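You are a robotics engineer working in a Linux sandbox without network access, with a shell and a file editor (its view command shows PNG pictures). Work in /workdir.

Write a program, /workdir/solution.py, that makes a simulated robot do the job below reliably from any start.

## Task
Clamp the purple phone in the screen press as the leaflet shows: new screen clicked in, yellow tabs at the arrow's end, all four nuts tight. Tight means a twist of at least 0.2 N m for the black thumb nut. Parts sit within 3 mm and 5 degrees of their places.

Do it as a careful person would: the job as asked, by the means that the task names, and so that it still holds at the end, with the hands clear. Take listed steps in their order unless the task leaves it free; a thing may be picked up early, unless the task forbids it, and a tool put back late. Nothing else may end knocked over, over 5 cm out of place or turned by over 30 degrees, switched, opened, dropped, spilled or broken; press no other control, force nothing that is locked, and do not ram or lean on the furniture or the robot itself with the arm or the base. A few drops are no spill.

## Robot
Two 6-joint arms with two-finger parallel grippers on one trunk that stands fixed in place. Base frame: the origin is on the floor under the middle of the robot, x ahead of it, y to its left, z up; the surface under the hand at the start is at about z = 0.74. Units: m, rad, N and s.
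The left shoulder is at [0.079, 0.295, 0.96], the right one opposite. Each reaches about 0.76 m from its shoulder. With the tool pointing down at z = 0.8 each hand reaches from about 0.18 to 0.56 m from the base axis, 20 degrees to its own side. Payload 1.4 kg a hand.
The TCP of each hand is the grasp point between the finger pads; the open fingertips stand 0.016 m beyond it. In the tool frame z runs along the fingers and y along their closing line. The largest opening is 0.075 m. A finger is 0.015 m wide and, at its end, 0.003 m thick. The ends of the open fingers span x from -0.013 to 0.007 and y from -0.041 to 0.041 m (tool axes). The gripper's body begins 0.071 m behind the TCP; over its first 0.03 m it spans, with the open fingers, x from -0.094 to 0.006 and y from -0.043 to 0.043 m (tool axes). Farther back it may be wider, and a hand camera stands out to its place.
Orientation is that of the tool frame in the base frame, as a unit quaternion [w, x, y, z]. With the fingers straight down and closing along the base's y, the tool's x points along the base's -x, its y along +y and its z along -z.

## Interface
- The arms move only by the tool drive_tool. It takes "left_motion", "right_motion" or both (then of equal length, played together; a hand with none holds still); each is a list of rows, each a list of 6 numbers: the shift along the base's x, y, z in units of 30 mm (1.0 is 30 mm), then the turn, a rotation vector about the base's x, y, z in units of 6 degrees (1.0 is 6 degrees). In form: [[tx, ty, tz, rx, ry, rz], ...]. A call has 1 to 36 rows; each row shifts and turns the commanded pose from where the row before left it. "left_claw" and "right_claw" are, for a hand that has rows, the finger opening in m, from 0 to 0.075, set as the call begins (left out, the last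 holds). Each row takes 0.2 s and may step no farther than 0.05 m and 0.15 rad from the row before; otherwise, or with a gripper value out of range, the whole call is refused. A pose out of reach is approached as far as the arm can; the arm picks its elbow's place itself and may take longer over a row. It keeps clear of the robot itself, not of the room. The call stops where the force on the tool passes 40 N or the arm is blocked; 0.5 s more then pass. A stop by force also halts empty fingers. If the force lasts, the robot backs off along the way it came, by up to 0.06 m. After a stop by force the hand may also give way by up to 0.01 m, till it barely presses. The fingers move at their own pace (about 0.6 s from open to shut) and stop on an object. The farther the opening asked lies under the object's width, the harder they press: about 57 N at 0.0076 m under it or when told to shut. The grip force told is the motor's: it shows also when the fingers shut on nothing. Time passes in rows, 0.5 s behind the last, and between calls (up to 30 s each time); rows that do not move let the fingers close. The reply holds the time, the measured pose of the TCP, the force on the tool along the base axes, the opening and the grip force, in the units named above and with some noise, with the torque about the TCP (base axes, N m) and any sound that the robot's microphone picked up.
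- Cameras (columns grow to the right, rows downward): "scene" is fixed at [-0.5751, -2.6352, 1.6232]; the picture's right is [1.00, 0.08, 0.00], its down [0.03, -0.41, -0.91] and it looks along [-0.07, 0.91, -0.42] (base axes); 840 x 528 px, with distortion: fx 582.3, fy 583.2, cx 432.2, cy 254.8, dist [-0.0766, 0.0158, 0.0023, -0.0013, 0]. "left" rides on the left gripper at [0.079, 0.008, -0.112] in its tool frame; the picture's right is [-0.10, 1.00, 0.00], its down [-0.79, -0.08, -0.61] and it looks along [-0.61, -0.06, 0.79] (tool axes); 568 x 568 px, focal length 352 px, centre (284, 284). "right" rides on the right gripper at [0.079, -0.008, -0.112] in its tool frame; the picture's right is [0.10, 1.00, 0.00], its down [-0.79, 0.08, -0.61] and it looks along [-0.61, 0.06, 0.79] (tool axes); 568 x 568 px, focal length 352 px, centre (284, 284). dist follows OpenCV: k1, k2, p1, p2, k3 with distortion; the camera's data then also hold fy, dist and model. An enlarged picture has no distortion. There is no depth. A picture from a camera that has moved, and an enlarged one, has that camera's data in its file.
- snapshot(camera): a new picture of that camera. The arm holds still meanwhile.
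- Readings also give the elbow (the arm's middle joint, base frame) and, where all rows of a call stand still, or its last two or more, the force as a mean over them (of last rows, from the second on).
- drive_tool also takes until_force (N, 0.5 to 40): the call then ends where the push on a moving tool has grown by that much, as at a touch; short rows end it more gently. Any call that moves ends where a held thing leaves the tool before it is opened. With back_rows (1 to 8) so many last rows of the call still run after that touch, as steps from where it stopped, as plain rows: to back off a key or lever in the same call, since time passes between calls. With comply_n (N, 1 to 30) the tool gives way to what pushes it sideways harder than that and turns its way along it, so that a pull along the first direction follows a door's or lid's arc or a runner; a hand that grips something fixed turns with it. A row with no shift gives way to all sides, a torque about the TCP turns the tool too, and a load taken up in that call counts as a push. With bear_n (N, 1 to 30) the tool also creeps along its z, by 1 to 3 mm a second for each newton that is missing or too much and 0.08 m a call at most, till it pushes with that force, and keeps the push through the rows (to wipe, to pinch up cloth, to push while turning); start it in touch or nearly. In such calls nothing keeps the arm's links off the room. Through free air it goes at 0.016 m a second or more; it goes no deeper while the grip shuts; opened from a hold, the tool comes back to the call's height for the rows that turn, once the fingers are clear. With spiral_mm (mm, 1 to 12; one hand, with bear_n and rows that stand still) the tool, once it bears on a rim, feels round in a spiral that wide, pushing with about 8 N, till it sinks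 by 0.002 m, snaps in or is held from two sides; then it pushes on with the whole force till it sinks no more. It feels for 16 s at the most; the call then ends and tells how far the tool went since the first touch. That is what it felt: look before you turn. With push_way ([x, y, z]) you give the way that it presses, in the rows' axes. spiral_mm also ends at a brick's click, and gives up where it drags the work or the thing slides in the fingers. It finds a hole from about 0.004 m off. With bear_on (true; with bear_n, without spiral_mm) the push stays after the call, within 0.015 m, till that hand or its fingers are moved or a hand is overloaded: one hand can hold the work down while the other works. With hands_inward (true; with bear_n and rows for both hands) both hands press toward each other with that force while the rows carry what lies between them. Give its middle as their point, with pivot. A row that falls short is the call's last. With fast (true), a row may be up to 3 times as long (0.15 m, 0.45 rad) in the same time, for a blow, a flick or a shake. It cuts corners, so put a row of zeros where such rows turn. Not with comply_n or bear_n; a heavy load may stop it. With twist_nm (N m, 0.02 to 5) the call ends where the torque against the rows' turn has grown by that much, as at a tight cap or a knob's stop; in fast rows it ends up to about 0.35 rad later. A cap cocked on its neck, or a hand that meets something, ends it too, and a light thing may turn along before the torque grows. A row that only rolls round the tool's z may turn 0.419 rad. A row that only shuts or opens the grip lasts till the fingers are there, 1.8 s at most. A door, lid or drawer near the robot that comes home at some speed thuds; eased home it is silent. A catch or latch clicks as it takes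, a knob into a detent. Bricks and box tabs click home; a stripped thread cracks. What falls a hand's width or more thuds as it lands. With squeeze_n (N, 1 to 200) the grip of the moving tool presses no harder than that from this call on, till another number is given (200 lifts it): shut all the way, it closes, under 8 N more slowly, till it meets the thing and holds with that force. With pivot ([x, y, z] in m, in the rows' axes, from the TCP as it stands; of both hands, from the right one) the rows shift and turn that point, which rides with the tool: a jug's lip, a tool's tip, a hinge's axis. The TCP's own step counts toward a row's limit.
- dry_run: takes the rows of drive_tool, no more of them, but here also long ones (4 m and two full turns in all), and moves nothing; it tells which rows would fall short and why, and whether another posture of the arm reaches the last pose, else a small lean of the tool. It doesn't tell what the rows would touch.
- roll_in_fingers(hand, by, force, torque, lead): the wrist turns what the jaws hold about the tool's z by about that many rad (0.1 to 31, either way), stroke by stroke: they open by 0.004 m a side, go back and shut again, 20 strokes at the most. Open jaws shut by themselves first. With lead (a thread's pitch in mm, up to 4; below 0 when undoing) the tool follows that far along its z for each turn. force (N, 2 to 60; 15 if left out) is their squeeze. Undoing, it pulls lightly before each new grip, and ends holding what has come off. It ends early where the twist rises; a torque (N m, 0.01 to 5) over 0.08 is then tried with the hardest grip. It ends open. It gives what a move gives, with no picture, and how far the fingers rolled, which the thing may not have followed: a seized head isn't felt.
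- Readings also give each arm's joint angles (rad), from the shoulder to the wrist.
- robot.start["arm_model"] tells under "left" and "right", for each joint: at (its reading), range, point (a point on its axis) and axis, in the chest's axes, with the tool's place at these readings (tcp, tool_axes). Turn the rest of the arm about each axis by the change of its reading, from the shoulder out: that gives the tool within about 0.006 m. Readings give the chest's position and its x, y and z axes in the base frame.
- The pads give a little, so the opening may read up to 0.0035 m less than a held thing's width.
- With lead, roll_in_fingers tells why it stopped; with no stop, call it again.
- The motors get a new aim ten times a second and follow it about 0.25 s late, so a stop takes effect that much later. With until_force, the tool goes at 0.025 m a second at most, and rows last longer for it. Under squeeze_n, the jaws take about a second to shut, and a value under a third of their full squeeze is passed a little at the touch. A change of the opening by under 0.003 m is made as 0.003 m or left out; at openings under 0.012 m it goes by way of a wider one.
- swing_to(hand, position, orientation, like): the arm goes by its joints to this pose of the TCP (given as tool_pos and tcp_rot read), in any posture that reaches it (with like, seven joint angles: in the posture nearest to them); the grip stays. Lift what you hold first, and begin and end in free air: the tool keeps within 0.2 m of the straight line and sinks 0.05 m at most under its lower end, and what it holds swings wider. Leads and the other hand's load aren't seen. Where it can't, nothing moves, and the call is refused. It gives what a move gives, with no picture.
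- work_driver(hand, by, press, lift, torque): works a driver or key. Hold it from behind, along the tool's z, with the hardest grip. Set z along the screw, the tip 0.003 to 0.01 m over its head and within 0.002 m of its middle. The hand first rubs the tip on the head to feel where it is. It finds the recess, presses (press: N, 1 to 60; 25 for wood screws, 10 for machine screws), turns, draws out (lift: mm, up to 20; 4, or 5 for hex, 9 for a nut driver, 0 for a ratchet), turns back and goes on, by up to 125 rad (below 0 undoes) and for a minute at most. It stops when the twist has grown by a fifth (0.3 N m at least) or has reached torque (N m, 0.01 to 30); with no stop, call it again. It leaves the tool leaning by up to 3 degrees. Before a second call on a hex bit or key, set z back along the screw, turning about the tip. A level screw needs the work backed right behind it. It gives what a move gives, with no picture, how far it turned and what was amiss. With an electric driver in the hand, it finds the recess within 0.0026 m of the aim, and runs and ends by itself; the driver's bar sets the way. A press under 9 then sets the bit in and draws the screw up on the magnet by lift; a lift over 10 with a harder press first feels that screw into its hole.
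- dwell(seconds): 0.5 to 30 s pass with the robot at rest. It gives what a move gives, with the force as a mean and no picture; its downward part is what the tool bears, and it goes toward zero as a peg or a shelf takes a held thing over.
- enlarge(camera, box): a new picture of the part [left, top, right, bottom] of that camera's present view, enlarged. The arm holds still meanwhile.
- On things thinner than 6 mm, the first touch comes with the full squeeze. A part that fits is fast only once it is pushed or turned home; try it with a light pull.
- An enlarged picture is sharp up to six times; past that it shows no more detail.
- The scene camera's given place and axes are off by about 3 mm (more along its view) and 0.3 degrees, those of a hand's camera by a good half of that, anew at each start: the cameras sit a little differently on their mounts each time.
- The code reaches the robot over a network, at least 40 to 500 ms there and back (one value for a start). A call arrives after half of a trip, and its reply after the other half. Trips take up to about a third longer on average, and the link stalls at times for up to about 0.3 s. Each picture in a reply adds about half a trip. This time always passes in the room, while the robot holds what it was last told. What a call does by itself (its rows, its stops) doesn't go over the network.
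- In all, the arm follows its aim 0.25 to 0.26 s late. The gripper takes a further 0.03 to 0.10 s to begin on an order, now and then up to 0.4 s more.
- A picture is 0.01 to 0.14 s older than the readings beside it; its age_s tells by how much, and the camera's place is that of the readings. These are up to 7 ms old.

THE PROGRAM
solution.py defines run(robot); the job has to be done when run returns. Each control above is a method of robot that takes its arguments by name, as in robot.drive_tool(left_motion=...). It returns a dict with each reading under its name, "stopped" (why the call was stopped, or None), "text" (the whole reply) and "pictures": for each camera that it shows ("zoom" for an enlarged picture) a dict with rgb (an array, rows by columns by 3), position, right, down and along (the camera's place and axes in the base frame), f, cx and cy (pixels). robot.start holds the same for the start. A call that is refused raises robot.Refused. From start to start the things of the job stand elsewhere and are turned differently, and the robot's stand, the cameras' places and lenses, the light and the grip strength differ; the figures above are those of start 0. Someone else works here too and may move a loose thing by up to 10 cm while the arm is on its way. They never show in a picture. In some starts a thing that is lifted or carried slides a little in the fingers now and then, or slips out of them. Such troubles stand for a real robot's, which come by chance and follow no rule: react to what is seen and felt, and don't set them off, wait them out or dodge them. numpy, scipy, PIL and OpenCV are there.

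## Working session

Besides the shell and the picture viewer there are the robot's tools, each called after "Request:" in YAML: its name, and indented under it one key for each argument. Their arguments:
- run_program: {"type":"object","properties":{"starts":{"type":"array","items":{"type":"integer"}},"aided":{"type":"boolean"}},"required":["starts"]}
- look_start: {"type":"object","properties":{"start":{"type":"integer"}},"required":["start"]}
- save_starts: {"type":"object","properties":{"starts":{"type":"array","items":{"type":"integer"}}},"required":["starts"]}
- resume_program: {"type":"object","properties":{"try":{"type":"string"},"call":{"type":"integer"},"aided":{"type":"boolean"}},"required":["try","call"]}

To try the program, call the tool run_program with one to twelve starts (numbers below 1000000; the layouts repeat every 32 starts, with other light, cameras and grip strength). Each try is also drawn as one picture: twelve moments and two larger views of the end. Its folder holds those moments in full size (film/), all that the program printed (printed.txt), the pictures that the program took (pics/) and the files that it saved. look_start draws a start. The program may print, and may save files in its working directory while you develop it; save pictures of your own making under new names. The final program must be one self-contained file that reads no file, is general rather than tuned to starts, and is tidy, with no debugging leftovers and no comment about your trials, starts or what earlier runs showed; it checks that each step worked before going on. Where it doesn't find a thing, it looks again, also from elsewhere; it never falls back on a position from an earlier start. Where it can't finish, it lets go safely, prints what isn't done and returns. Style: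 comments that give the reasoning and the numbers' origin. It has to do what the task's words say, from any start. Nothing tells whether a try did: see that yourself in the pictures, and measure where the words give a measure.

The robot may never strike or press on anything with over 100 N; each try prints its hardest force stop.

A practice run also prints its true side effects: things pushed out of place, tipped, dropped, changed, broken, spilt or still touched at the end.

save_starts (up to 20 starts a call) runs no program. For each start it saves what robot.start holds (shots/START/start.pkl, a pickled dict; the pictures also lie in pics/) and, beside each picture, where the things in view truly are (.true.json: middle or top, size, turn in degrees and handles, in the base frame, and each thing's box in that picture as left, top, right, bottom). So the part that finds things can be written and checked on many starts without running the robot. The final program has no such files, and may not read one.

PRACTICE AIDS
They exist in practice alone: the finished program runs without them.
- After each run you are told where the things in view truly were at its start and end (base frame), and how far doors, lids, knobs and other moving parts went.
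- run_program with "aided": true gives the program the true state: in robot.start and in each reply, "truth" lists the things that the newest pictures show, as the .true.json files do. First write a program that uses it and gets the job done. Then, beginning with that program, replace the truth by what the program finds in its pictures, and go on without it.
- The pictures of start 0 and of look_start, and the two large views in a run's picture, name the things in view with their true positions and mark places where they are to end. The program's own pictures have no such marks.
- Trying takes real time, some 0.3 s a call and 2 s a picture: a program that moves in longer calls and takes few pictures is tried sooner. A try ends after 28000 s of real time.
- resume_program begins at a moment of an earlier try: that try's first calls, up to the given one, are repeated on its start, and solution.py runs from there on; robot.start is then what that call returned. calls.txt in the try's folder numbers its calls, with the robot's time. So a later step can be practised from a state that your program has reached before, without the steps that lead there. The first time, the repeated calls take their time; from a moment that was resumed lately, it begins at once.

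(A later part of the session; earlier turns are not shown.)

```bash
cd /workdir/dev/src; cat 70_hands.py
```

```text
# ---------------------------------------------------------------- looking, taking and putting down

PARKED = {hand: shift(0.27, 0.43 * side, 0.98) @ pointing(0.4 * side, 0.1) for hand, side in SIDE.items()}
# Points that the survey looks at: depth behind the table's near edge, y, and a turn of the hand in degrees.
# The right hand begins where it sees the base, which ties its errors to those of the left one.
SURVEY = {"left": [(0.15, 0.47, -10), (0.27, 0.44, 0), (0.24, 0.26, 0), (0.22, 0.10, 15), (0.11, 0.15, 0), (0.13, 0.32, 30)],
          "right": [(0.22, 0.10, -10), (0.28, -0.05, -15), (0.26, -0.21, 0), (0.12, -0.24, 0), (0.11, -0.02, -20),
                    (0.19, -0.10, 25)]}
COUNTS = {"base": 1, "stop": 2, "phone": 1, "screen": 1, "pad": 1, "plate": 1, "bar": 2, "nut": 4}
# How far a thing may lie from where it was gripped (tool axes), and from where it was let go.
HOLD_SIGMA = np.r_[np.array([2.5, 0.7, 1.5]) * MM, np.array([0.7, 3, 0.7]) * DEG]
SLIP_SIGMA = np.r_[np.array([8, 0.5, 6]) * MM, np.array([0.5, 12, 0.5]) * DEG]
LET_GO = np.r_[np.array([2.5, 2.5, 2.0]) * MM, np.array([2, 2, 3]) * DEG]
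CREEP = np.r_[np.array([0.3, 0.3, 0.02]) * MM, np.array([0.01, 0.01, 0.15]) * DEG]


def misfit(body, pose):
    """How far the body's corners are, at most, beside and above their places at this pose."""
    if body.kind == "nut":
        points = np.array([[0, 0, 0], [0, 0, 0.006]])
    else:
        points = np.vstack([piece.points for piece in body.pieces])
    error = apply(body.pose, points) - apply(pose, points)
    return np.hypot(error[:, 0], error[:, 1]).max(), error[:, 2].max()


class Workshop:
    """Both arms and the map: finds things, and carries them from one pose to another."""

    def __init__(self, robot):
        self.robot, self.world, self.free = robot, World(), FreeSpace()
        self.arms = {hand: Arm(robot, hand, self.world) for hand in SIDE}
        self.parked = set()
        self.sightings = {}
        self.taken_at = None   # where the thing now carried lay before
        self.edge = np.mean([near_edge(arm.view_of(robot.start["pictures"][hand])) for hand, arm in self.arms.items()])

    # -- moving about

    def obstacles(self, without=None):
        """All solids on the map. The leaflet leans back from at least 25 mm behind the farthest thing before it."""
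        bodies = [body for body in self.world.bodies if body is not without]
        out = [solid for body in bodies for solid in solids(body.pieces, body.pose)]
        for base in self.world.of_kind("base"):
            before = [solid[3][0] for body in self.world.bodies for solid in solids(body.pieces, body.pose)
                      if abs(body.pose[1, 3] - base.pose[1, 3]) < 0.3]
            out += solids(SHAPES["leaflet"], shift(max(before) + 0.025, base.pose[1, 3], TABLE))
        return out

    def use(self, hand):
        """Hand the table to one arm; the other waits aside."""
        for other, arm in self.arms.items():
            if other != hand and other not in self.parked:
                self.travel(arm, PARKED[other])
                self.parked.add(other)
        self.parked.discard(hand)
        return self.arms.get(hand)

    def lifted_clear(self, arm, pose, obstacles, opening):
        """How far a pose has to be raised for the hand and its load to pass 18 mm clear of everything."""
        for height in np.arange(0, 0.2, 0.008):
            moving = solids(hand_shape(opening), raised(pose, height))
            if arm.held:
                moving += solids(arm.held.pieces, raised(pose, height) @ arm.in_hand)
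            if min(solid[2][2] for solid in moving) > TABLE + 0.035 and gap(moving, obstacles, 0.018) >= 0.018:
                break
        return height

    def travel(self, arm, pose, opening=None):
        """Up, across by the joints (which keeps them in range) and down. A load is carried low, so that
        it comes to no harm if it slips."""
        obstacles, start = self.obstacles(arm.held), arm.truly(arm.aim)
        width = round(max(arm.width, opening or 0), 3)
        first, last = arm.joints_for(start), arm.joints_for(pose)
        count = int(max(np.max(np.abs(last - first) / [0.06, 0.06, 0.08, 0.11, 0.11, 0.11]), 2)) + 1
        path = [arm.truly(forward(arm.hand, first + (last - first) * k / count)) for k in range(count + 1)]
        floor = np.array([step[2, 3] + self.lifted_clear(arm, step, obstacles, width) for step in path])
        # The arm lags and cuts corners, so each height also holds for the steps beside it.
        floor = np.max([floor, np.r_[floor[1:], floor[-1]], np.r_[floor[0], floor[:-1]]], axis=0)
        path = [arm.within_reach(raised(step, z - step[2, 3])) for step, z in zip(path, floor)]
        if path[0][2, 3] > start[2, 3] + 0.012:
            arm.require(arm.glide(path[0], 0.015))
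        aims = [arm.aim_for(step) for step in path[1:]]
        arm.require(arm.drive(aims, opening))
        if norm(between(path[-1], pose)) > 0.002:
            arm.require(arm.glide(pose, 0.012))

    def viewpoint(self, arm, point, distance=0.24, turn=0.0):
        """A pose from which the point shows in the clear part of the picture, above the fingers."""
        heading = np.arctan2(*(point - swivel_axis(arm.hand))[1::-1]) + turn
        eye = arm.mount @ shift(0, -0.3 * distance, 0.95 * distance)
        tried = [shift(*point) @ pointing(heading, pitch * DEG) @ shift(*-eye[:3, 3])
                 for pitch in (0, 5, -5, 10, -10, 15, 20, 25, 30)]
        return next((pose for pose in tried if arm.room_at(pose) > 0.06), max(tried, key=arm.room_at))

    def nearer(self, point):
        return self.use(min(SIDE, key=lambda hand: norm(point - swivel_axis(hand))))

    # -- the survey

    def calibrate_mount(self, arm):
        """The fingertips are where the tool frame says, so their picture tells where the camera sits."""
        steps = []
        for opening, radius in ((0.03, 0.035), (OPEN, 0.055)):
            arm.grip(opening, rows=4)
            view = arm.look(apply(arm.tool, [0, 0, 0.005]), radius)
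            fingers = Body("fingers", view.tool, view.fingers)
            fit(view, [fingers], spread(np.full(3, 2 * MM), np.full(3, 0.1 * DEG), FIXED), reaches=(16, 10, 5, 3))
            if fingers.merit > 0:
                steps.append(between(np.eye(4), inv(fingers.pose) @ view.tool))
        if steps:
            arm.mount = moved(np.eye(4), np.mean(steps, axis=0)) @ arm.mount
        return len(steps) == 2

    def survey_pictures(self, jitter=0.0):
        """Pictures of the whole table, each with the arm's reply at the time."""
        shots = []
        for hand, postures in SURVEY.items():
            arm = self.use(hand)
            for depth, y, turn in postures:
                point = np.array([self.edge + depth + jitter / 20, y, TABLE])
                self.travel(arm, self.viewpoint(arm, point, 0.35, turn * DEG + jitter), OPEN)
                view = arm.look()
                shots.append((arm, arm.reply, view))
                if not arm.calibrated and light_behind_fingers(view):
                    arm.calibrated = self.calibrate_mount(arm)
            if not arm.calibrated:
                arm.calibrated = self.calibrate_mount(arm)
        return shots

    def replay(self, shots):
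        """Go through stored pictures as if the arms stood there again."""
        for arm, reply, view in shots:
            present, arm.reply = arm.reply, reply
            self.world.forget(arm, 0.0)
            view.tool, view.mount = arm.tool, arm.mount
            yield arm, view
            arm.reply = present
            self.world.forget(arm, 0.0)

    def map_things(self, shots, kinds, astray=False):
        """Enter things of these kinds. Where there are too many, those seen most often are kept."""
        for stage in (SINGLE + ("bar", "stop"), ("plate", "nut")):
            for arm, view in self.replay(shots):
                self.free.add(view)
                seen = []
                for group in (SINGLE, ("bar", "stop", "plate")):
                    wanted = [kind for kind in group if kind in stage and kind in kinds]
                    seen += register(self.world, arm, view, wanted, astray) if wanted else []
                if "nut" in stage and "nut" in kinds:
                    seen += register_nuts(self.world, view)
                for body in seen:
                    self.sightings[body] = self.sightings.get(body, 0) + body.support
        for kind in kinds:
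            ranked = sorted(self.world.of_kind(kind), key=lambda body: (not body.on, -self.sightings.get(body, 0)))
            for rank, body in enumerate(ranked):
                if rank >= COUNTS[kind] or body not in self.sightings:
                    self.world.bodies.remove(body)

    def missing(self):
        return [kind for kind, count in COUNTS.items() if len(self.world.of_kind(kind)) < count]

    def survey(self):
        shots = self.survey_pictures()
        # A first pass takes out the degrees by which the arms are off; the map is made in a second.
        for arm, view in self.replay(shots):
            register(self.world, arm, view, SINGLE)
        self.world.bodies.clear()
        for arm in self.arms.values():
            self.world.enter(arm, ERROR_SIGMA)
        self.map_things(shots, COUNTS)
        self.search()

    def search(self):
        """Look for missing things again, each time from other places."""
        for jitter in (0.35, -0.35, 0.7):
            if self.missing():
                self.map_things(self.survey_pictures(jitter), self.missing(), astray=True)
        if self.missing():
            raise Trouble("cannot find: " + ", ".join(self.missing()))

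    def pictures_round(self, point):
        arm, shots = self.nearer(point), []
        for turn, aside in ((0.5, (0.04, 0.03, 0)), (0, (0, 0, 0)), (-0.5, (-0.02, -0.03, 0))):
            self.travel(arm, self.viewpoint(arm, np.r_[point[:2], TABLE] + aside, 0.32, turn), OPEN)
            view = arm.look()
            shots.append((arm, arm.reply, view))
        return shots

    def find_again(self, body):
        """A thing was moved or has slipped out: look round its last place, and then all over the table."""
        shots = self.pictures_round(body.pose[:3, 3])
        if self.world.riders(body):
            return self.follow_base(body, shots)
        self.world.bodies.remove(body)
        self.map_things(shots, [body.kind], astray=True)
        self.search()

    def follow_base(self, base, shots):
        """The base is found again, with all that is on it, by its stops: its red bed may be covered."""
        group = [base] + self.world.riders(base)
        poses = [body.pose for body in group]
        stops = [body for body in group if body.kind == "stop"]
        for arm, view in self.replay(shots):
            tried = detect(view, "stop", self.world.tool_covariance(arm), work_area(view), astray=True)
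            for seen, stop in product(tried, stops):
                old = poses[group.index(stop)]
                move = levelled(seen.pose, PLATE_TOP) @ inv(levelled(old, PLATE_TOP))
                if abs(yaw_of(move)) < 60 * DEG:
                    for body, pose in zip(group, poses):
                        body.pose = move @ pose
                    self.world.blur(base, LYING / 5)
                    if base in self.world.observe(arm, view, [base] + stops, (16, 10, 5, 2.5)):
                        return
        raise Trouble("cannot find the press")

    # -- single pictures

    def check_hold(self, arm, view):
        """Measure how the held thing lies in the fingers. Edges of things close by mislead the fit, so
        once there is a measure, it stands until another fits clearly better."""
        body, axes = arm.held, np.kron(np.eye(2), view.tool[:3, :3])
        tried = []
        for sigma, reaches, bonus in ((FIXED, (2.5,), 0.1 if arm.hold_seen else -0.05),
                                      (HOLD_SIGMA, (8, 4, 2.5), 0), (SLIP_SIGMA, (30, 16, 8, 4, 2.5), -0.05)):
            covariance = spread(sigma, FIXED)
            covariance[:6, :6] = axes @ covariance[:6, :6] @ axes.T
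            body.pose = view.tool @ arm.in_hand
            fit(view, [body], covariance, self.world.bodies, np.array(reaches) * max(1, view.f / 600))
            tried.append((body.merit + bonus, body.support, body.pose))
            if tried[-1][0] > 0.42:
                break
        _, body.support, body.pose = max(tried, key=lambda item: item[0])
        if body.support > 0.55:
            arm.in_hand, arm.hold_seen = inv(view.tool) @ body.pose, True
        body.pose = view.tool @ arm.in_hand
        return body.support > 0.45

    def glance(self, arm):
        """Take a picture and fit what lies round the hand; gives the bodies that were found."""
        view = arm.look()
        if arm.held:
            self.check_hold(arm, view)
        bodies = [body for body in self.world.bodies if body is not arm.held and (body.on or body.kind != "nut")
                  and norm((body.pose - view.tool)[:2, 3]) < (0.03 if body.kind == "nut" else 0.25)]
        for body in bodies:
            if body.kind != "nut":
                self.world.blur(body, CREEP / 2 if body.on else CREEP)
        return self.world.observe(arm, view, bodies)

    def sight_nut(self, arm, nut):
        """See in an enlarged picture how a nut lies."""
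        centre = apply(nut.pose, [0, 0, 0.01])
        view = arm.look(centre, 0.04)
        spots = [(norm((place - centre)[:2]), patch) for place, patch in dark_spots(view)]
        fitted = [fit_nut(view, patch, [body for body in self.world.bodies if body is not nut])
                  for distance, patch in spots if distance < 0.025]
        best = max(fitted, key=lambda body: body.merit, default=None)
        if best is None or best.merit < 0:
            return False
        # The nut is round, so its frame is kept turned as it was.
        change = between(best.pose, nut.pose)[3:] @ best.pose[:3, 2]
        nut.pose, nut.support = best.pose @ rot_z(change), best.support
        return True

    def sight(self, arm, body, doubt):
        """Find a body where the map has it, give or take doubt (m)."""
        self.world.blur(body, np.r_[doubt, doubt, 0, 0, 0, doubt * 15])
        found = self.glance(arm)
        return self.sight_nut(arm, body) if body.kind == "nut" else body in found

    # -- taking and putting down

    def take(self, arm, body, grasp):
        """Pick a body up. False, with nothing touched, if it doesn't lie as the plan had it."""
        planned, opening = body.pose, grasp.before
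        top = max(solid[3][2] for solid in solids(body.pieces, body.pose))
        above = top + 0.006 - apply(planned @ grasp.approach, [0, 0, FINGERTIP * MM])[2]
        self.travel(arm, arm.within_reach(raised(planned @ grasp.approach, above + 0.035)), opening)
        for doubt, height in ((0.004, above), (0.001, 0.0)):
            if not self.sight(arm, body, doubt):
                raise Lost(body)
            change = between(planned, body.pose)
            if norm(change[:3]) > 0.012 or norm(change[3:]) > 12 * DEG:
                return False
            arm.settle(raised(body.pose @ grasp.approach, height))
        arm.grip(0.0, GRIPS[body.kind][0], rows=1)
        if abs(arm.width - grasp.width + 0.001) > 0.004:
            self.let_go(arm, opening)
            raise Lost(body)
        # The jaws have centred the thing and turned it square to themselves.
        lying = inv(arm.tool) @ body.pose
        arm.held, arm.hold_seen, arm.hold_width = body, False, arm.width
        arm.in_hand = shift(*(lying - inv(grasp.approach))[:3, 3] * [1, 0, 1]) @ inv(grasp.pose)
        self.taken_at = arm.tool @ arm.in_hand
        arm.glide(raised(arm.truly(arm.aim), 0.02), 0.005)
        self.glance(arm)
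        return True

    def let_go(self, arm, opening, lift=0.03):
        body, arm.held = arm.held, None
        arm.grip(opening, rows=3)
        arm.aim = arm.reading
        arm.glide(arm.within_reach(raised(arm.tool, lift)), 0.006)
        if body:
            self.world.enter(body, LET_GO)

    def align(self, arm, goal, within):
        """Bring the held thing to goal(), going by pictures of it and of what lies under it."""
        for _ in range(5):
            pose = goal() @ inv(arm.in_hand)
            if arm.room_at(pose) < -0.01 or not arm.settle(pose):
                return False
            self.glance(arm)
            if misfit(arm.held, goal())[0] < within:
                return True
        return misfit(arm.held, goal())[0] < 2 * within

    def hover(self, arm, pose):
        self.travel(arm, arm.within_reach(raised(pose @ inv(arm.in_hand), 0.015)))
        self.glance(arm)

    def put(self, arm, target, entries, within):
        """Lower the held thing to target(), lining it up at each of these heights over it."""
        for _ in range(3):
            self.hover(arm, raised(target(), entries[0]))
            if all(self.align(arm, lambda: raised(target(), entry), within) for entry in entries):
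                arm.drive(arm.shaken(arm.line(raised(target(), 0.0005) @ inv(arm.in_hand), 0.003)))
                self.glance(arm)
                if misfit(arm.held, target())[1] < 0.004:
                    return True
        return False
```

```bash
cd /workdir/dev/src; cat 80_job.py
```

```text
# ---------------------------------------------------------------- the job

SCREEN_SEAT = 5.5   # over the phone's underside once it has clicked in; it lies 1 mm higher before
PAD_SEAT = BED_TOP + SCREEN_SEAT + 3
PLATE_SEAT, BAR_SEAT, NUT_SEAT = PAD_SEAT + 8, PAD_SEAT + 18, PAD_SEAT + 28
THREAD_START = 64.0   # a nut slides down its stud this far, and then sinks by the M6 pitch with each turn
PITCH = 1 * MM


def both_ways(x, z, yaw=0.0):
    return [flat(x * MM, 0, z * MM, yaw + turn) for turn in (0, np.pi)]


# For each kind: its seats in the base's frame, each with the poses that fill it; then the heights over a
# seat at which it is lined up (just above pins, stops or studs), and how closely (half of its play there).
SEATS = {"stop": ([[flat(-s * (PIN_X + STOP_HOLE_X) * MM, 0, PLATE_TOP * MM, (s < 0) * np.pi)] for s in (1, -1)],
                  [0.015], 0.7 * MM),
         "phone": ([[shift(z=BED_TOP * MM)]], [0.023], 1.2 * MM),
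         "screen": ([[shift(z=(BED_TOP + SCREEN_SEAT) * MM)]], [0.015, 0.003], 0.7 * MM),
         "pad": ([both_ways(0, PAD_SEAT)], [0.014], 1.2 * MM),
         "plate": ([both_ways(0, PLATE_SEAT)], [0.007], 0.8 * MM),
         "bar": ([both_ways(s * STUD_X, BAR_SEAT, np.pi / 2) for s in (1, -1)], [0.024], 0.7 * MM),
         "nut": ([[flat(i * STUD_X * MM, j * STUD_Y * MM, THREAD_START * MM, turn * DEG) for turn in range(0, 360, 15)]
                  for i, j in QUADRANTS], [0.009], 0.6 * MM)}
SEATED = np.r_[np.array([1.2, 1.2, 0.3]) * MM, np.array([0.2, 0.2, 1.0]) * DEG]
ON_STUD = np.r_[np.array([0.25, 0.25, 1.0]) * MM, np.array([1.0, 1.0, 0.01]) * DEG]
SCREEN_DROP = 0.004   # the fingertips would meet the phone's lips if the screen were let go any lower
SNUG, TIGHT = 0.06, 0.4   # N m; twice the twist asked for, since it eases off once the nut stands still


class Job(Workshop):
    """The leaflet's steps."""

    def __init__(self, robot):
        super().__init__(robot)
        self.failed = []   # tool poses at which a carry went wrong

    @property
    def base(self):
        return self.world.of_kind("base")[0]

    def loose(self, kind):
        bodies = [body for body in self.world.of_kind(kind) if not body.on]
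        return sorted(bodies, key=lambda body: norm((body.pose - self.base.pose)[:2, 3]))

    def planner(self, body):
        return Planner(self.arms.values(), body.kind, self.obstacles(body), self.failed)

    def spots(self, body, attitude=np.eye(4)):
        return self.free.spots(body.kind, [other for other in self.world.bodies if other is not body], attitude)

    def back_off(self):
        """Free the working hand, unless it carries something, and lift it."""
        for hand, arm in self.arms.items():
            if hand not in self.parked and not arm.held:
                self.let_go(arm, min(OPEN, max(arm.width, arm.hold_width) + 0.01))

    def persist(self, step, tries, what):
        """Repeat a step till it reports success; what gets lost on the way is looked for."""
        cause = ""
        for _ in range(tries):
            try:
                if step():
                    return
            except Trouble as trouble:
                cause = f" ({trouble})"
                self.back_off()
                if isinstance(trouble, Lost):
                    self.find_again(trouble.body)
        raise Trouble(what + cause)

    # -- carrying parts

    def carry(self, way, body, target, entries, within):
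        """Take a thing and leave it at target(). If it can't be brought there, it goes back where it was."""
        arm = self.use(way.arm.hand)
        if not self.take(arm, body, way.grasp):
            return False
        origin, arrived = self.taken_at, False
        try:
            arrived = self.put(arm, target, entries, within)
        except Lost:
            raise
        except Trouble:
            arm.glide(arm.within_reach(raised(arm.tool, 0.02)), 0.006)
        if not arrived:
            self.failed.append(target() @ way.grasp.pose)
            self.put(arm, lambda: origin, [0.008], 0.003)
        self.let_go(arm, way.grasp.after, 0.04)
        return arrived

    def set_down(self, way, body):
        """Carry a thing to a place on the mat."""
        if self.carry(way, body, lambda: way.target, [0.008], 0.003):
            body.pose = levelled(body.pose, 0) if tilt_of(way.target) < 30 * DEG else way.target
            self.world.enter(body, SEATED * [3, 3, 1, 1, 1, 3])

    def sits(self, arm, body, seat):
        """Whether the thing just let go shows on its seat; if so, it rides on the base from now on."""
        left, body.pose = body.pose, self.base.pose @ seat
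        body.pieces = INLAID_SCREEN if body.kind == "screen" else body.pieces
        for other in self.world.riders(self.base):
            self.world.blur(other, CREEP * 2)
        self.world.enter(body, ON_STUD if body.kind == "nut" else SEATED, self.base)
        if body in self.glance(arm) and misfit(body, self.base.pose @ seat)[0] < 0.003:
            return True
        body.pose, body.pieces = left, SHAPES[body.kind]
        self.world.enter(body, LET_GO)
        return False

    def stand_up(self, nut):
        """One carry that leaves a nut on its collar, or else on its rim and facing so that the next one can.
        Let go with up to 20 degrees of lean it rights itself: it would tip over only past 35."""
        nut.pose = nut.pose @ rot_z(np.arctan2(-nut.pose[2, 1], -nut.pose[2, 0]))
        upright = sorted(((cost + lean / 8, pose) for lean in (0, 10, 20)
                          for cost, pose in self.spots(nut, rot_y(lean * DEG))[:400]), key=lambda spot: spot[0])
        planner = self.planner(nut)
        way = planner.direct(nut.pose, upright, 0.015)
        if not way.arm:
            way = planner.relayed(nut.pose, self.spots(nut, rot_y(np.pi / 2)), upright[:300], 0.015)
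        if not way.arm:
            raise Trouble("a nut cannot be stood up")
        self.set_down(way, nut)

    def touch(self, arm, body, on_body, opening):
        """Bring the fingertips to 2 mm over a pose given in the body's frame."""
        self.travel(arm, arm.within_reach(raised(body.pose @ on_body, 0.04)), max(opening, 0.03))
        if not self.sight(arm, body, 0.001):
            raise Lost(body.on or body)
        arm.grip(opening, 10, rows=1)
        arm.settle(raised(body.pose @ on_body, 0.002))

    def lift_off(self, arm):
        arm.aim = arm.reading
        arm.glide(arm.within_reach(raised(arm.tool, 0.04)), 0.006)

    def swivel(self, body):
        """A far part that lies square to the arm can't be gripped, since the hand can't lean sideways over
        it. Both fingertips, pressed on its top, turn it on its rails (44 mm long) and draw it a little nearer."""
        planner, top = self.planner(body), body.pieces[0].points[:, 2].max()
        best = Way()
        for turn in np.array([-25, -18, 18, 25]) * DEG:
            target = body.pose @ shift(y=-0.007 * np.sign(body.pose[0, 1])) @ rot_z(turn)
            if gap(solids(body.pieces, target), self.obstacles(body)[:-1], 0.003) < 0.002:
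                continue
            taking = min(planner.taking(arm, grasp, target) for arm in self.arms.values()
                         for grasp in side_grasps(body.kind) if grasp.approach is grasp.pose or grasp.cost < 6)
            for arm, yaw, pitch in product(self.arms.values(), (-np.pi / 2, np.pi / 2), np.arange(0, 51, 5) * DEG):
                tips = shift(z=top + TIP_HALF_WIDTH * MM * np.sin(pitch)) @ pointing(yaw, pitch) @ shift(z=-FINGERTIP * MM)
                cost = taking + pitch + sum(planner.strain(arm, pose @ tips, 0.07, 0.02) for pose in (body.pose, target))
                if cost < best.cost:
                    best = Way(cost, arm, Grasp(tips, 0.07, 0), target=inv(body.pose) @ target)
        if not best.arm:
            raise Trouble(f"the {body.kind} is out of reach")
        arm = self.use(best.arm.hand)
        self.touch(arm, body, best.grasp.pose, 0.07)
        start, step = body.pose, between(body.pose, body.pose @ best.target)
        aims = [arm.aim_for(raised(moved(start, step * k / 15) @ best.grasp.pose, 0.002)) for k in range(16)]
        arm.drive(aims[:1] * 6 + aims, bear_n=4, push_way=[0, 0, -1])
        self.lift_off(arm)
        body.pose = start @ best.target
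        if not self.sight(arm, body, 0.004):
            raise Lost(body)

    def bring(self, body, poses):
        """One carry towards a seat: onto it (true if it then sits), or to the mat for another grip or arm."""
        if body.kind == "nut" and tilt_of(body.pose) > 10 * DEG:
            self.stand_up(body)
            return False
        entries, within = SEATS[body.kind][1:]
        under, drop = self.base, np.eye(4)
        if body.kind == "screen":
            under, drop = self.world.of_kind("phone")[0], shift(z=SCREEN_DROP - BED_TOP * MM)
        planner, targets = self.planner(body), [(0.0, under.pose @ drop @ pose) for pose in poses]
        way = planner.direct(body.pose, targets, entries[0])
        relay = planner.relayed(body.pose, self.spots(body), targets, entries[0], way.cost - 2) if way.cost > 4 else Way()
        if relay.arm:
            self.set_down(relay, body)
        elif way.arm:
            return (self.carry(way, body, lambda: under.pose @ drop @ poses[way.index], entries, within)
                    and self.sits(way.arm, body, poses[way.index]))
        elif body.kind in ("phone", "screen", "pad", "plate") and planner.endings(body.pose, targets, entries[0]):
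            self.swivel(body)
        else:
            raise Trouble(f"the {body.kind} or its place is out of reach")
        return False

    def install(self, kind):
        """Fill the seats of a kind, the far ones first: later a part in front would be in the hand's way."""
        for poses in sorted(SEATS[kind][0], key=lambda poses: -(self.base.pose @ poses[0])[0, 3]):
            self.persist(lambda: self.bring(self.loose(kind)[0], poses), 10, f"the {kind} would not go onto its place")

    def press_on(self, body):
        """Press on the middle of a part in the press, harder each time, till the screen snaps in."""
        planner, top = self.planner(body), body.pieces[0].points[:, 2].max() + 0.003
        options = [(abs(pitch) / 15 + planner.strain(arm, body.pose @ tips, 0.0, 0.02), arm, tips)
                   for arm, yaw, pitch in product(self.arms.values(), range(0, 360, 15), range(-20, 51, 10))
                   for tips in [shift(z=top) @ pointing(yaw * DEG, pitch * DEG) @ shift(z=-FINGERTIP * MM)]]
        cost, arm, tips = min(options, key=lambda item: item[0] - 0.5 * min(item[1].room_at(body.pose @ item[2]), 0.6))
        if not np.isfinite(cost):
            raise Trouble(f"the {body.kind} is out of reach")
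        self.touch(self.use(arm.hand), body, tips, 0.0)
        for push in (20, 25, 30):
            if not self.robot.clicked:
                arm.drive([arm.aim] * 12, bear_n=push, push_way=[0, 0, -1])
        self.lift_off(arm)
        return self.robot.clicked

    def click_in(self):
        self.persist(lambda: self.press_on(self.world.of_kind("screen")[0]), 3, "the screen would not click in")

    # -- turning the nuts

    def height(self, nut):
        """How far a nut is over the bar."""
        return (inv(self.base.pose) @ nut.pose)[2, 3] - NUT_SEAT * MM

    def upright(self, nut):
        """The nut's place, with the base's axes."""
        return shift(*(nut.pose - self.base.pose)[:3, 3]) @ self.base.pose

    def stroke_for(self, nut):
        stroke = best_stroke(self.arms.values(), self.upright(nut), self.obstacles(nut))
        if stroke is None:
            raise Trouble("a nut is out of reach for turning")
        return stroke

    def hand_at(self, stroke, nut, yaw):
        return self.upright(nut) @ rot_z(yaw) @ stroke.grasp.pose

    def reach_for(self, stroke, nut):
        """Bring the open jaws round a nut on its stud."""
        arm = self.use(stroke.arm.hand)
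        self.travel(arm, arm.within_reach(raised(self.hand_at(stroke, nut, stroke.first), 0.035)), stroke.grasp.before)
        self.world.blur(self.base, CREEP * 5)
        if nut not in self.glance(arm):
            raise Lost(self.base)
        arm.settle(self.hand_at(stroke, nut, stroke.first))

    def arc(self, stroke, nut, first, last, pace, push=0.0):
        yaws = np.linspace(first, last, int(abs(last - first) / pace) + 2)[1:]
        return [stroke.arm.aim_for(raised(self.hand_at(stroke, nut, yaw), -push)) for yaw in yaws]

    def turn_nut(self, stroke, nut, angle, squeeze, twist, pace):
        """One stroke clockwise, leaving the jaws shut. Gives the angle turned and whether the twist ended it."""
        arm = stroke.arm
        self.world.blur(nut, [0, 0, 0.2 * MM, 0, 0, 0])
        self.glance(arm)
        if norm(between(arm.tool, self.hand_at(stroke, nut, stroke.first))[:3]) > 1.5 * MM:
            arm.settle(self.hand_at(stroke, nut, stroke.first))
        arm.grip(0.0, squeeze, rows=1)
        if abs(arm.width - stroke.grasp.width) > 0.003:
            raise Trouble("the fingers missed a nut")
        start, last = arm.reading, max(stroke.first - angle, stroke.last)
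        arm.drive(self.arc(stroke, nut, stroke.first, last, pace, 1.5 * MM), twist_nm=twist)
        turned = (-yaw_of(arm.reading @ inv(start)) + 0.5) % (2 * np.pi) - 0.5
        nut.pose = raised(nut.pose, -PITCH * turned / (2 * np.pi))
        return turned, "torque grew" in (arm.reply["stopped"] or "")

    def swing_back(self, stroke, nut, turned):
        arm = stroke.arm
        arm.grip(stroke.grasp.before, rows=1)
        arm.drive(self.arc(stroke, nut, stroke.first - turned, stroke.first, 0.135))
        arm.settle(self.hand_at(stroke, nut, stroke.first), 1.2 * MM)

    def run_down(self, nut, stroke):
        """Turn a nut down to just over the bar. One nut drawn up alone would tip the stack."""
        self.reach_for(stroke, nut)
        total = 0.0
        while total < 10 * 2 * np.pi:
            angle = max(0.3, 2 * np.pi * (self.height(nut) - 0.3 * MM) / PITCH)
            turned, _ = self.turn_nut(stroke, nut, angle, 20, 0.25, 0.135)
            total += max(turned, 0.5)
            if self.height(nut) < 0.5 * MM:
                break
            self.swing_back(stroke, nut, turned)
        self.let_go(stroke.arm, stroke.grasp.before)
        return self.height(nut) < 0.5 * MM

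    def draw_up(self, strokes, twist, angle):
        """Turn all nuts till each takes this twist, the highest first and by no more than angle at a time:
        a load on one corner levers the screen out of the phone. Gives the most that one was turned."""
        totals, waiting = dict.fromkeys(strokes, 0.0), list(strokes)
        for _ in range(40):
            nut = max(waiting, key=self.height) if twist == SNUG else waiting[0]
            self.reach_for(strokes[nut], nut)
            turned, stopped = self.turn_nut(strokes[nut], nut, angle, 57, twist, 0.06)
            self.let_go(strokes[nut].arm, strokes[nut].grasp.before)
            totals[nut] += turned
            waiting = [other for other in waiting if other is not nut] + [nut] * (not stopped)
            if not waiting:
                return max(totals.values())
        raise Trouble("a nut keeps turning")

    def tighten(self):
        # In the order of QUADRANTS, which runs crosswise.
        nuts = [min(self.world.of_kind("nut"), key=lambda nut: norm((nut.pose - self.base.pose @ poses[0])[:2, 3]))
                for poses in SEATS["nut"][0]]
        strokes = {nut: self.stroke_for(nut) for nut in nuts}
        for nut in nuts:
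            self.persist(lambda: self.run_down(nut, strokes[nut]), 3, "a nut would not run down")
        for twist, angle in ((SNUG, 100), (0.15, 50), (0.27, 60), (TIGHT, 70)):
            self.persist(lambda: self.draw_up(strokes, twist, angle * DEG) >= 0, 3, "the nuts would not draw up")
        # Each nut eases its neighbours, so they are gone over till none gives more than the hand's spring.
        self.persist(lambda: self.draw_up(strokes, TIGHT, 70 * DEG) < 35 * DEG, 4, "the nuts keep giving")
        if not self.robot.clicked:
            raise Trouble("the screen has popped out")

    def withdraw(self):
        """Leave both hands empty and clear of the table."""
        for arm in self.arms.values():
            if arm.held:
                self.put(arm, lambda: self.taken_at, [0.008], 0.003)
                self.let_go(arm, OPEN)
        self.back_off()
        self.use(None)


def run(robot):
    job = Job(Ears(robot))
    steps = [("finding the parts", job.survey)]
    steps += [(f"placing the {kind}", partial(job.install, kind)) for kind in ("stop", "phone", "screen")]
    steps += [("clicking the screen in", job.click_in)]
    steps += [(f"placing the {kind}", partial(job.install, kind)) for kind in ("pad", "plate", "bar", "nut")]
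    steps += [("tightening the nuts", job.tighten)]
    try:
        while steps:
            steps[0][1]()
            steps.pop(0)
    except Trouble as trouble:
        print(f"Gave up: {trouble}. Not done: {', '.join(name for name, _ in steps)}.")
    try:
        job.withdraw()
    except Trouble as trouble:
        print(f"The hands may not be clear: {trouble}.")
```

```bash
cd /workdir/dev; cat dbg.py d10.py d11.py; cat sum.sh puts.sh seg.sh resume.sh; cat t21.py; ls ../runs | tail -30; du -sh ../runs; df -h /workdir | tail -1
```

```text
# ---- development hooks
import pickle, time, traceback
np.set_printoptions(precision=1, suppress=True, linewidth=200)
LOG = []
VERBOSE = []
def say(*a):
    VERBOSE.append(' '.join(str(x) for x in a))
def six(d): return np.r_[d[:3] / MM, d[3:] / DEG]
_look = Arm.look
def look(self, at=None, radius=None):
    v = _look(self, at, radius)
    import sys
    f = sys._getframe(1)
    LOG.append(dict(tag=f.f_code.co_name + '<' + f.f_back.f_code.co_name, hand=self.hand, t=self.reply['time_s'], call=NCALL[0],
                    reply={k: x for k, x in self.reply.items() if k not in ('pictures', 'arm_model', 'truth')},
                    png=cv2.imencode('.jpg', np.rint(v.rgb / np.float32(self.gain)).astype(np.uint8), [1, 97, cv2.IMWRITE_JPEG_SAMPLING_FACTOR, 0x111111])[1], gain=self.gain.copy(), f=v.f, c=v.centre + .5, tool=v.tool.copy(), mount=self.mount.copy(),
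                    width=self.width, held=self.held and self.world.bodies.index(self.held), bodies=[(b.kind, b.pose.copy()) for b in self.world.bodies]))
    say(f'  [pic {len(LOG) - 1} call {NCALL[0]} t {self.reply["time_s"]:.0f} {LOG[-1]["tag"]}]')
    return v
Arm.look = look
NCALL = [0]
class Spy:
    def __init__(s, r): s.r = r; s.start = r.start; s.Refused = r.Refused
    def __getattr__(s, n):
        def f(**k):
            NCALL[0] += 1
            out = getattr(s.r, n)(**k)
            if out.get('stopped') or 'short by' in out['text'] or out.get('sound') or 'heard' in out['text']:
                say('  call', NCALL[0], n, 'stopped', (out.get('stopped') or '')[:90], [l for l in out['text'].split('\n') if 'short' in l or 'sound' in l or 'heard' in l])
            return out
        return f
_drive = Arm.drive
def finish():
    pickle.dump(LOG, open('log.pkl', 'wb'))
    open('v.txt', 'w').write('\n'.join(VERBOSE) + '\n')
_glance = Workshop.glance
def glance(self, arm, *a, **k):
    t = arm.tool; h = arm.in_hand
    found = _glance(self, arm, *a, **k)
    LOG[-1].update(tool=arm.tool, bodies=[(b.kind, b.pose.copy()) for b in self.world.bodies])
    say('   tool', six(between(t, arm.tool)), ' '.join(f'{b.kind}:{b.support:.2f}' for b in found),
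        *(('held', f'{arm.held.support:.2f}', six(between(h, arm.in_hand))) if arm.held else ()))
    return found
Workshop.glance = glance
def trace(cls, name, after=None):
    orig = getattr(cls, name)
    def f(self, *a, **k):
        r = orig(self, *a, **k)
        if after: after(self, r, *a, **k)
        return r
    setattr(cls, name, f)
def force(a): return np.array(a.reply[a.hand + '_force'])
trace(Arm, 'settle', lambda s, r, pose, *a, **k: say('  settle', s.hand, six(between(pose, s.tool)), 'F', force(s)))
trace(Arm, 'grip', lambda s, r, o, *a, **k: say('  grip', s.hand, o, '->', s.width, s.reply[s.hand + '_finger_force'], 'F', force(s)))
trace(Workshop, 'sight_nut', lambda s, r, arm, n: say('  nut', r, n.pose[:3, 3] / MM, round(tilt_of(n.pose) / DEG), round(n.support, 2)))
_misfit = misfit
def misfit(body, pose):
    r = _misfit(body, pose); say('   misfit', body.kind, np.array(r) / MM, six(between(pose, body.pose))); return r
def describe(g):
    R = g.pose[:3, :3]
    return f'yaw {np.arctan2(-R[0,1],R[1,1])/DEG:.0f} pitch {np.arctan2(-R[2,0],-R[2,2])/DEG:.0f} lean {np.arcsin(R[2,1])/DEG:.0f} tip {apply(g.pose,[0,0,.016])/MM}'
def save(w, name):
    rb = w.robot; w.robot = None
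    for a in w.arms.values(): a.robot = None; a.reply = {k: v for k, v in a.reply.items() if k != 'pictures'}
    st = dict(arms={h: {k: v for k, v in a.__dict__.items() if k not in ('world', 'held')} for h, a in w.arms.items()},
              held={h: a.held and w.world.bodies.index(a.held) for h, a in w.arms.items()},
              bodies=[(b.kind, b.pose, w.world.slots[b]) for b in w.world.bodies], on=[bool(b.on) for b in w.world.bodies], slots={h: w.world.slots[a] for h, a in w.arms.items()},
              cov=w.world.covariance, bare=w.free.bare, parked=w.parked, edge=w.edge, clicked=rb.clicked, call=NCALL[0],
              pics={h: {k: (np.zeros((568, 1, 1), np.uint8) if k == 'rgb' else v) for k, v in p.items()} for h, p in rb.start['pictures'].items() if h in SIDE})
    pickle.dump(st, open(name + '.state', 'wb')); w.robot = rb
    for a in w.arms.values(): a.robot = rb
    say('== saved', name, 'at call', NCALL[0])
def restore(cls, robot, blob):
    import base64, zlib
    st = pickle.loads(zlib.decompress(base64.b64decode(blob)))
    w = cls.__new__(cls); w.robot = robot; w.world = World(); w.free = FreeSpace(); w.free.bare = st['bare']
    w.failed = []; w.taken_at = None; robot.clicked = st.get('clicked', True); w.parked = st['parked']; w.edge = st['edge']; w.sightings = {}; w.arms = {}; w.world.covariance = st['cov']; NCALL[0] = st['call']
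    robot.start = dict(robot.start); robot.start['pictures'] = st['pics']
    for k, p, s in st['bodies']:
        b = Body(k, p); w.world.bodies.append(b); w.world.slots[b] = s; w.sightings[b] = 1
    for b, on in zip(w.world.bodies, st.get('on', [])):
        if on:
            b.on = w.world.of_kind('base')[0]
            if b.kind == 'screen': b.pieces = INLAID_SCREEN
    for h, d in st['arms'].items():
        a = Arm.__new__(Arm); a.hold_width = 0.0; a.__dict__.update(d); a.robot = robot; a.world = w.world; w.world.slots[a] = st['slots'][h]
        a.held = None if st['held'][h] is None else w.world.bodies[st['held'][h]]; w.arms[h] = a
    return w

def way_text(w): return 'X' if not w.arm else f'{w.arm.hand} {w.cost:.1f} {describe(w.grasp)}{" skew" if w.grasp.approach is not w.grasp.pose else ""} to {w.target[:3,3]/MM}'
trace(Planner, 'direct', lambda s, r, *a, **k: say('plan', s.kind, way_text(r)))
trace(Workshop, 'take', lambda s, r, a, b, g: say('take', b.kind, r))
trace(Workshop, 'put', lambda s, r, *a, **k: say('put', r))
trace(Job, 'sits', lambda s, r, a, b, *k: say('sits', b.kind, r, round(b.support, 2)))

def tq(a): return np.array(a.reply[a.hand+'_ft_torque'])
trace(Job, 'turn_nut', lambda s, r, k, nut, angle, sq, tw, *a: say('turn', s.world.of_kind('nut').index(nut), f'h {s.height(nut)/MM:.2f} sup {nut.support:.2f} tw {tw} got {r[0]/DEG:.0f} {r[1]} Tz {tq(k.arm)[2]} F', force(k.arm)))
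trace(Job, 'stroke_for', lambda s, k, n: say('stroke', n.pose[:3,3]/MM, k.arm.hand, describe(k.grasp), round((k.first-k.last)/DEG)))
trace(Job, 'press_on', lambda s, r, b: say('click', r))
trace(Job, 'swivel', lambda s, r, b: say('swivel', b.kind, b.pose[:3,3]/MM, yaw_of(b.pose)/DEG))
trace(Job, 'find_again', lambda s, r, b: say('found', b.kind, [(x.pose[:3,3]/MM, round(tilt_of(x.pose)/DEG)) for x in s.loose(b.kind)]))
trace(Job, 'map_things', lambda s, r, *a, **k: say('mapped, missing', s.missing()))
def _init(self, *a):
    Exception.__init__(self, *a); say('trouble', NCALL[0], *a)
Trouble.__init__ = _init
STEPS = ['survey', 'stop', 'phone', 'screen', 'click', 'pad', 'plate', 'bar', 'nut', 'tighten']
def steps(w, first='survey', last='tighten'):
    t0 = time.time(); name = None
    try:
        for name in STEPS[STEPS.index(first):STEPS.index(last) + 1]:
            {'survey': w.survey, 'click': w.click_in, 'tighten': w.tighten}.get(name, lambda: w.install(name))()
            save(w, name)
        say('== DONE', NCALL[0], round(time.time() - t0))
    except Exception:
        say('== FAILED in', name, NCALL[0], traceback.format_exc()[-900:])
    try: w.withdraw()
    except Exception: say('== withdraw failed', traceback.format_exc()[-600:])
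    finish()
def run(robot):
    steps(Job(Ears(Spy(robot))), last='nut')
def run(robot):
    steps(Job(Ears(Spy(robot))))
#!/bin/bash
# sum.sh run-number-prefixes...: one line of events per try
cd /workdir/runs
for n in "$@"; do for d in $(printf "%03d" $n)_start*; do
python3 - $d <<'PY'
import sys,re
d=sys.argv[1]
try: L=open(d+'/v.txt').read().split('\n')
except Exception: print(d,'no log',open(d+'/printed.txt').read()[-400:]);sys.exit()
o=[]
for l in L:
    if l.startswith('== saved'): o.append(l.split()[2][:3]+l.split()[-1])
    elif l.startswith('== '): o.append(l[3:70])
    elif l.startswith('trouble'): o.append('!['+l[8:80]+']')
    elif re.match('(put|sits|take|click).*False',l): o.append('~'+l.split(' False')[0].replace(' ',':'))
    elif 'heard' in l: o.append('<'+l.split('heard: ')[1].split("'")[0]+l.split()[1]+'>')
    elif 'force on' in l or 'blocked' in l: o.append('FORCE'+l.split()[1])
    elif l.startswith('swivel'): o.append('swivel')
    elif l.startswith('mapped') and '[]' not in l: o.append(l[8:])
print(d,' '.join(o))
PY
done; done
#!/bin/bash
# puts.sh dir first last: alignment history
awk -v a=$2 -v b=$3 '{ if (match($0,/call [0-9]+/)) c=substr($0,RSTART+5,RLENGTH-5)+0; if (c>=a && c<=b) print }' /workdir/runs/$1/v.txt | python3 -c "
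import sys,re
o='';pic=''
for l in sys.stdin:
    l=re.sub(' +',' ',l.strip()).replace('[ ','[')
    if l.startswith('[pic'): pic=l.split()[1]
    elif l.startswith('misfit'): o+=' %s:'%pic+','.join(l.split('[')[2].split()[:3])
    elif l.startswith('tool') and 'held' in l:
        v=[float(x) for x in l.split('[')[2].strip('] ').split()]
        if max(map(abs,v))>1: o+=' H(%s)'%','.join('%.1f'%x for x in v)
    elif l.startswith(('plan','put','sits','take','trouble','call','found','swivel')): o+='\n'+l[:110]
print(o)"
#!/bin/bash
# seg.sh dir firstcall lastcall : compact log between two calls
awk -v a=$2 -v b=$3 '{ if (match($0,/call [0-9]+/)) c=substr($0,RSTART+5,RLENGTH-5)+0; if (c>=a && c<=b) print }' /workdir/runs/$1/v.txt | sed -E 's/ +/ /g; s/\[ /[/g; s/ t [0-9]+ glance<glance//; s/pic //; s/0\.([0-9]{2})\b/.\1/g; s/stopped stopped//' | tr '\n' '|' | sed -E 's/\| \[/\n[/g; s/\| ?/; /g' | cut -c1-${4:-330}
echo
#!/bin/bash
# resume.sh statefile driver
cd /workdir
python3 - "$1" <<'PY'
import sys,zlib,base64,pickle
raw=open(sys.argv[1],'rb').read()
open('/workdir/dev/blob.py','w').write('BLOB=%r\n'%base64.b64encode(zlib.compress(raw)).decode())
print('call',pickle.loads(raw)['call'])
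PY
dev/build.sh dev/dbg.py dev/blob.py $2
from show import *
for a in sys.argv[1:]:
    r,s,i=map(int,a.split(':'));e=load(r,s)[i];h=e['hand'];R=e['reply'];B=getbodies(e);base=[b for b in B if b.kind=='base'][0]
    print(a,'pos',np.array(R[h+'_tool_pos'])*1e3,'F',R[h+'_force'],'T',R[h+'_ft_torque'],'bend',round(R[h+'_joint angles'][3]-STRETCHED,2),'w',e['width'],R['stopped'],[l for l in R['text'].split('\n') if 'short' in l])
    print('     ',' '.join(f'{b.kind}{((inv(base.pose)@b.pose)[:3,3]*1e3).round(1)}' for b in B if norm((b.pose-base.pose)[:2,3])<.09 and b is not base))
013_start29
013_start3
013_start30
013_start5
013_start6
013_start8
014_start29
014_start8
015_start0
016_start0
017_start10
018_start0
019_start0
020_start0
021_start0
021_start8
022_start0
023_start0
024_start0
025_start0
026_start0
027_start0
028_start1
028_start10
028_start2
028_start21
028_start24
028_start3
028_start6
028_start8
1.9G	../runs
/dev/vda        252G  3.5G   78G   5% /
```

```bash
cd /workdir/dev; ./sum.sh 28; cat show.py multi.py; ls ../runs/028_start10; tail -30 ../runs/028_start10/calls.txt | cut -c1-200
```

```text
028_start1 sur37 ![110 lost sight of the stop] sto145 pho170 scr209 <snap216> cli217 FORCE220 FORCE223 FORCE224 FORCE225 ~put pad301 ~put pla449 ~put bar600 ![604 lost sight of the nut] ![620 lost sight of the nut] ![636 lost sight of the nut] ![653 lost sight of the nut] ![669 lost sight of the nut] ![686 lost sight of the nut] ![703 lost sight of the nut] ![719 lost sight of the nut] ![735 lost sight of the nut] ![752 lost sight of the nut] ![760 the nut would not go onto its place (lost sight of the nut)] FAILED in nut 760 077, in steps
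028_start10 sur40 ![69 lost sight of the stop] sto101 pho125 scr181 <snap188> cli189 pad214 ![217 lost sight of the plate] pla263 ~put ~put bar490 nut605 DONE 605 796
028_start2 sur37 FORCE67 ~put sto201 ![214 lost sight of the phone] pho246 scr297 ![299 lost sight of the base] ![307 cannot find the press] FAILED in click 307 : w.survey, 'click': w.click_in, 'tighten': w.t
028_start21 sur37 ~put sto206 pho231 ~sits:screen ![307 lost sight of the screen] missing ['screen'] ![347 lost sight of the screen] ![358 lost sight of the screen] ![369 lost sight of the screen] ![380 lost sight of the screen] ![391 lost sight of the screen] ![402 lost sight of the screen] ![413 lost sight of the screen] ![424 lost sight of the screen] ![432 the screen would not go onto its place (lost sight of the screen)] FAILED in screen 432 n steps
028_start24 sur37 sto85 pho124 ~put scr267 <snap274> cli275 pad299 pla325 bar376 ![379 lost sight of the nut] ![394 lost sight of the nut] ![413 lost sight of the nut] ![428 lost sight of the nut] ![443 lost sight of the nut] ~take:nut ![523 lost sight of the nut] ![543 lost sight of the nut] ![563 lost sight of the nut] ![581 lost sight of the nut] ![596 lost sight of the nut] ![611 lost sight of the nut] ![626 lost sight of the nut] ![645 lost sight of the nut] ![690 lost sight of the nut] ![702 lost sight of the nut] ![714 lost sight of the nut] ![726 lost sight of the nut] ![738 lost sight of the nut] ![750 lost sight of the nut] ![762 lost sight of the nut] ![774 lost sight of the nut] ![786 lost sight of the nut] ![798 lost sight of the nut] ![806 the nut would not go onto its place (lost sight of the nut)] FAILED in nut 806 077, in steps
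028_start3 sur38 ![79 lost sight of the stop] sto115 pho138 scr165 <snap172> cli173 pad197 ~put pla316 bar363 ![431 lost sight of the nut] ![542 lost sight of the nut] ![554 lost sight of the nut] ![566 lost sight of the nut] ![578 lost sight of the nut] ![590 lost sight of the nut] ![602 lost sight of the nut] ![614 lost sight of the nut] ![626 lost sight of the nut] ![638 lost sight of the nut] ![650 lost sight of the nut] ![658 the nut would not go onto its place (lost sight of the nut)] FAILED in nut 658 077, in steps
028_start6 missing ['plate'] sur65 ![93 lost sight of the stop] sto129 pho152 scr194 <snap201> cli202 pad225 ![229 lost sight of the plate] pla269 bar334 ![338 lost sight of the nut] ![351 lost sight of the nut] ![364 lost sight of the nut] ![377 lost sight of the nut] ![390 lost sight of the nut] ![403 lost sight of the nut] ![416 lost sight of the nut] ![429 lost sight of the nut] ![442 lost sight of the nut] ![455 lost sight of the nut] ![464 the nut would not go onto its place (lost sight of the nut)] FAILED in nut 464 077, in steps
028_start8 sur39 sto120 pho140 scr176 <snap183> cli184 pad211 pla234 bar283 ![323 lost sight of the nut] ![336 lost sight of the nut] ![349 lost sight of the nut] ![362 lost sight of the nut] ![375 lost sight of the nut] ![388 lost sight of the nut] ![401 lost sight of the nut] ![414 lost sight of the nut] ![427 lost sight of the nut] ![440 lost sight of the nut] ![449 the nut would not go onto its place (lost sight of the nut)] FAILED in nut 449 077, in steps
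# show.py run start cols size ids...   (id 'a-b' range; prefix c: crop centre)
from env import *
import os
def getview(e):
    rgb=cv2.imdecode(e['png'],1)
    return View(dict(rgb=rgb,f=e['f'],cx=e['c'][0],cy=e['c'][1]),e['tool'].copy(),e['mount'],hand_shape(round(e['width']+(0.001 if e['held'] is not None else 0),4)),e['gain'])
def getbodies(e): return [Body(k,p.copy()) for k,p in e['bodies']]
if __name__=='__main__':
    L=load(int(sys.argv[1]),int(sys.argv[2]));ids=[]
    for a in sys.argv[5:]:
        if '-' in a[1:]: x,y=a.split('-');ids+=range(int(x),int(y)+1)
        else: ids.append(int(a))
    ims=[]
    for i in ids:
        v=getview(L[i]);B=[] if os.environ.get('RAW') else getbodies(L[i]);im=draw(v,B,k=1)
        if os.environ.get('CROP'): x0,y0,x1,y1=map(int,os.environ['CROP'].split(','));im=draw(v,B,k=2)[2*y0:2*y1,2*x0:2*x1]
        ims.append(im)
    montage(ims,int(sys.argv[3]),int(sys.argv[4]),[f"{i} {L[i]['tag'][:22]}" for i in ids])
# multi.py cols size run:start:id ...   (RAW=1 for no outlines)
from show import *
ims=[];names=[];cache={}
for a in sys.argv[3:]:
    r,s,i=map(int,a.split(':'))
    if (r,s) not in cache: cache[r,s]=load(r,s)
    e=cache[r,s][i];v=getview(e);B=[] if os.environ.get('RAW') else getbodies(e)
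    ims.append(draw(v,B,k=1));names.append(f'{s}:{i}')
montage(ims,int(sys.argv[1]),int(sys.argv[2]),names)
bar.state
calls.txt
click.state
film
film.png
log.pkl
nut.state
pad.state
phone.state
pics
plate.state
printed.txt
screen.state
solution.py
stop.state
survey.state
v.txt
579 1303.9 s snapshot
580 1309.8 s drive_tool
581 1310.9 s drive_tool
582 1311.4 s snapshot
583 1312.1 s enlarge
584 1315.7 s drive_tool
585 1318.9 s drive_tool
586 1322.0 s drive_tool
587 1322.5 s snapshot
588 1323.1 s enlarge
589 1326.8 s drive_tool
590 1330.0 s drive_tool
591 1333.1 s drive_tool
592 1334.8 s drive_tool
593 1336.8 s drive_tool
594 1337.2 s snapshot
595 1338.9 s drive_tool
596 1342.9 s drive_tool
597 1343.3 s snapshot
598 1347.4 s drive_tool
599 1350.6 s drive_tool
600 1351.0 s snapshot
601 1355.2 s drive_tool
602 1355.6 s snapshot
603 1358.1 s drive_tool
604 1360.5 s drive_tool
605 1360.9 s snapshot
606 1363.8 s drive_tool
607 1366.0 s drive_tool
608 1369.4 s drive_tool
```

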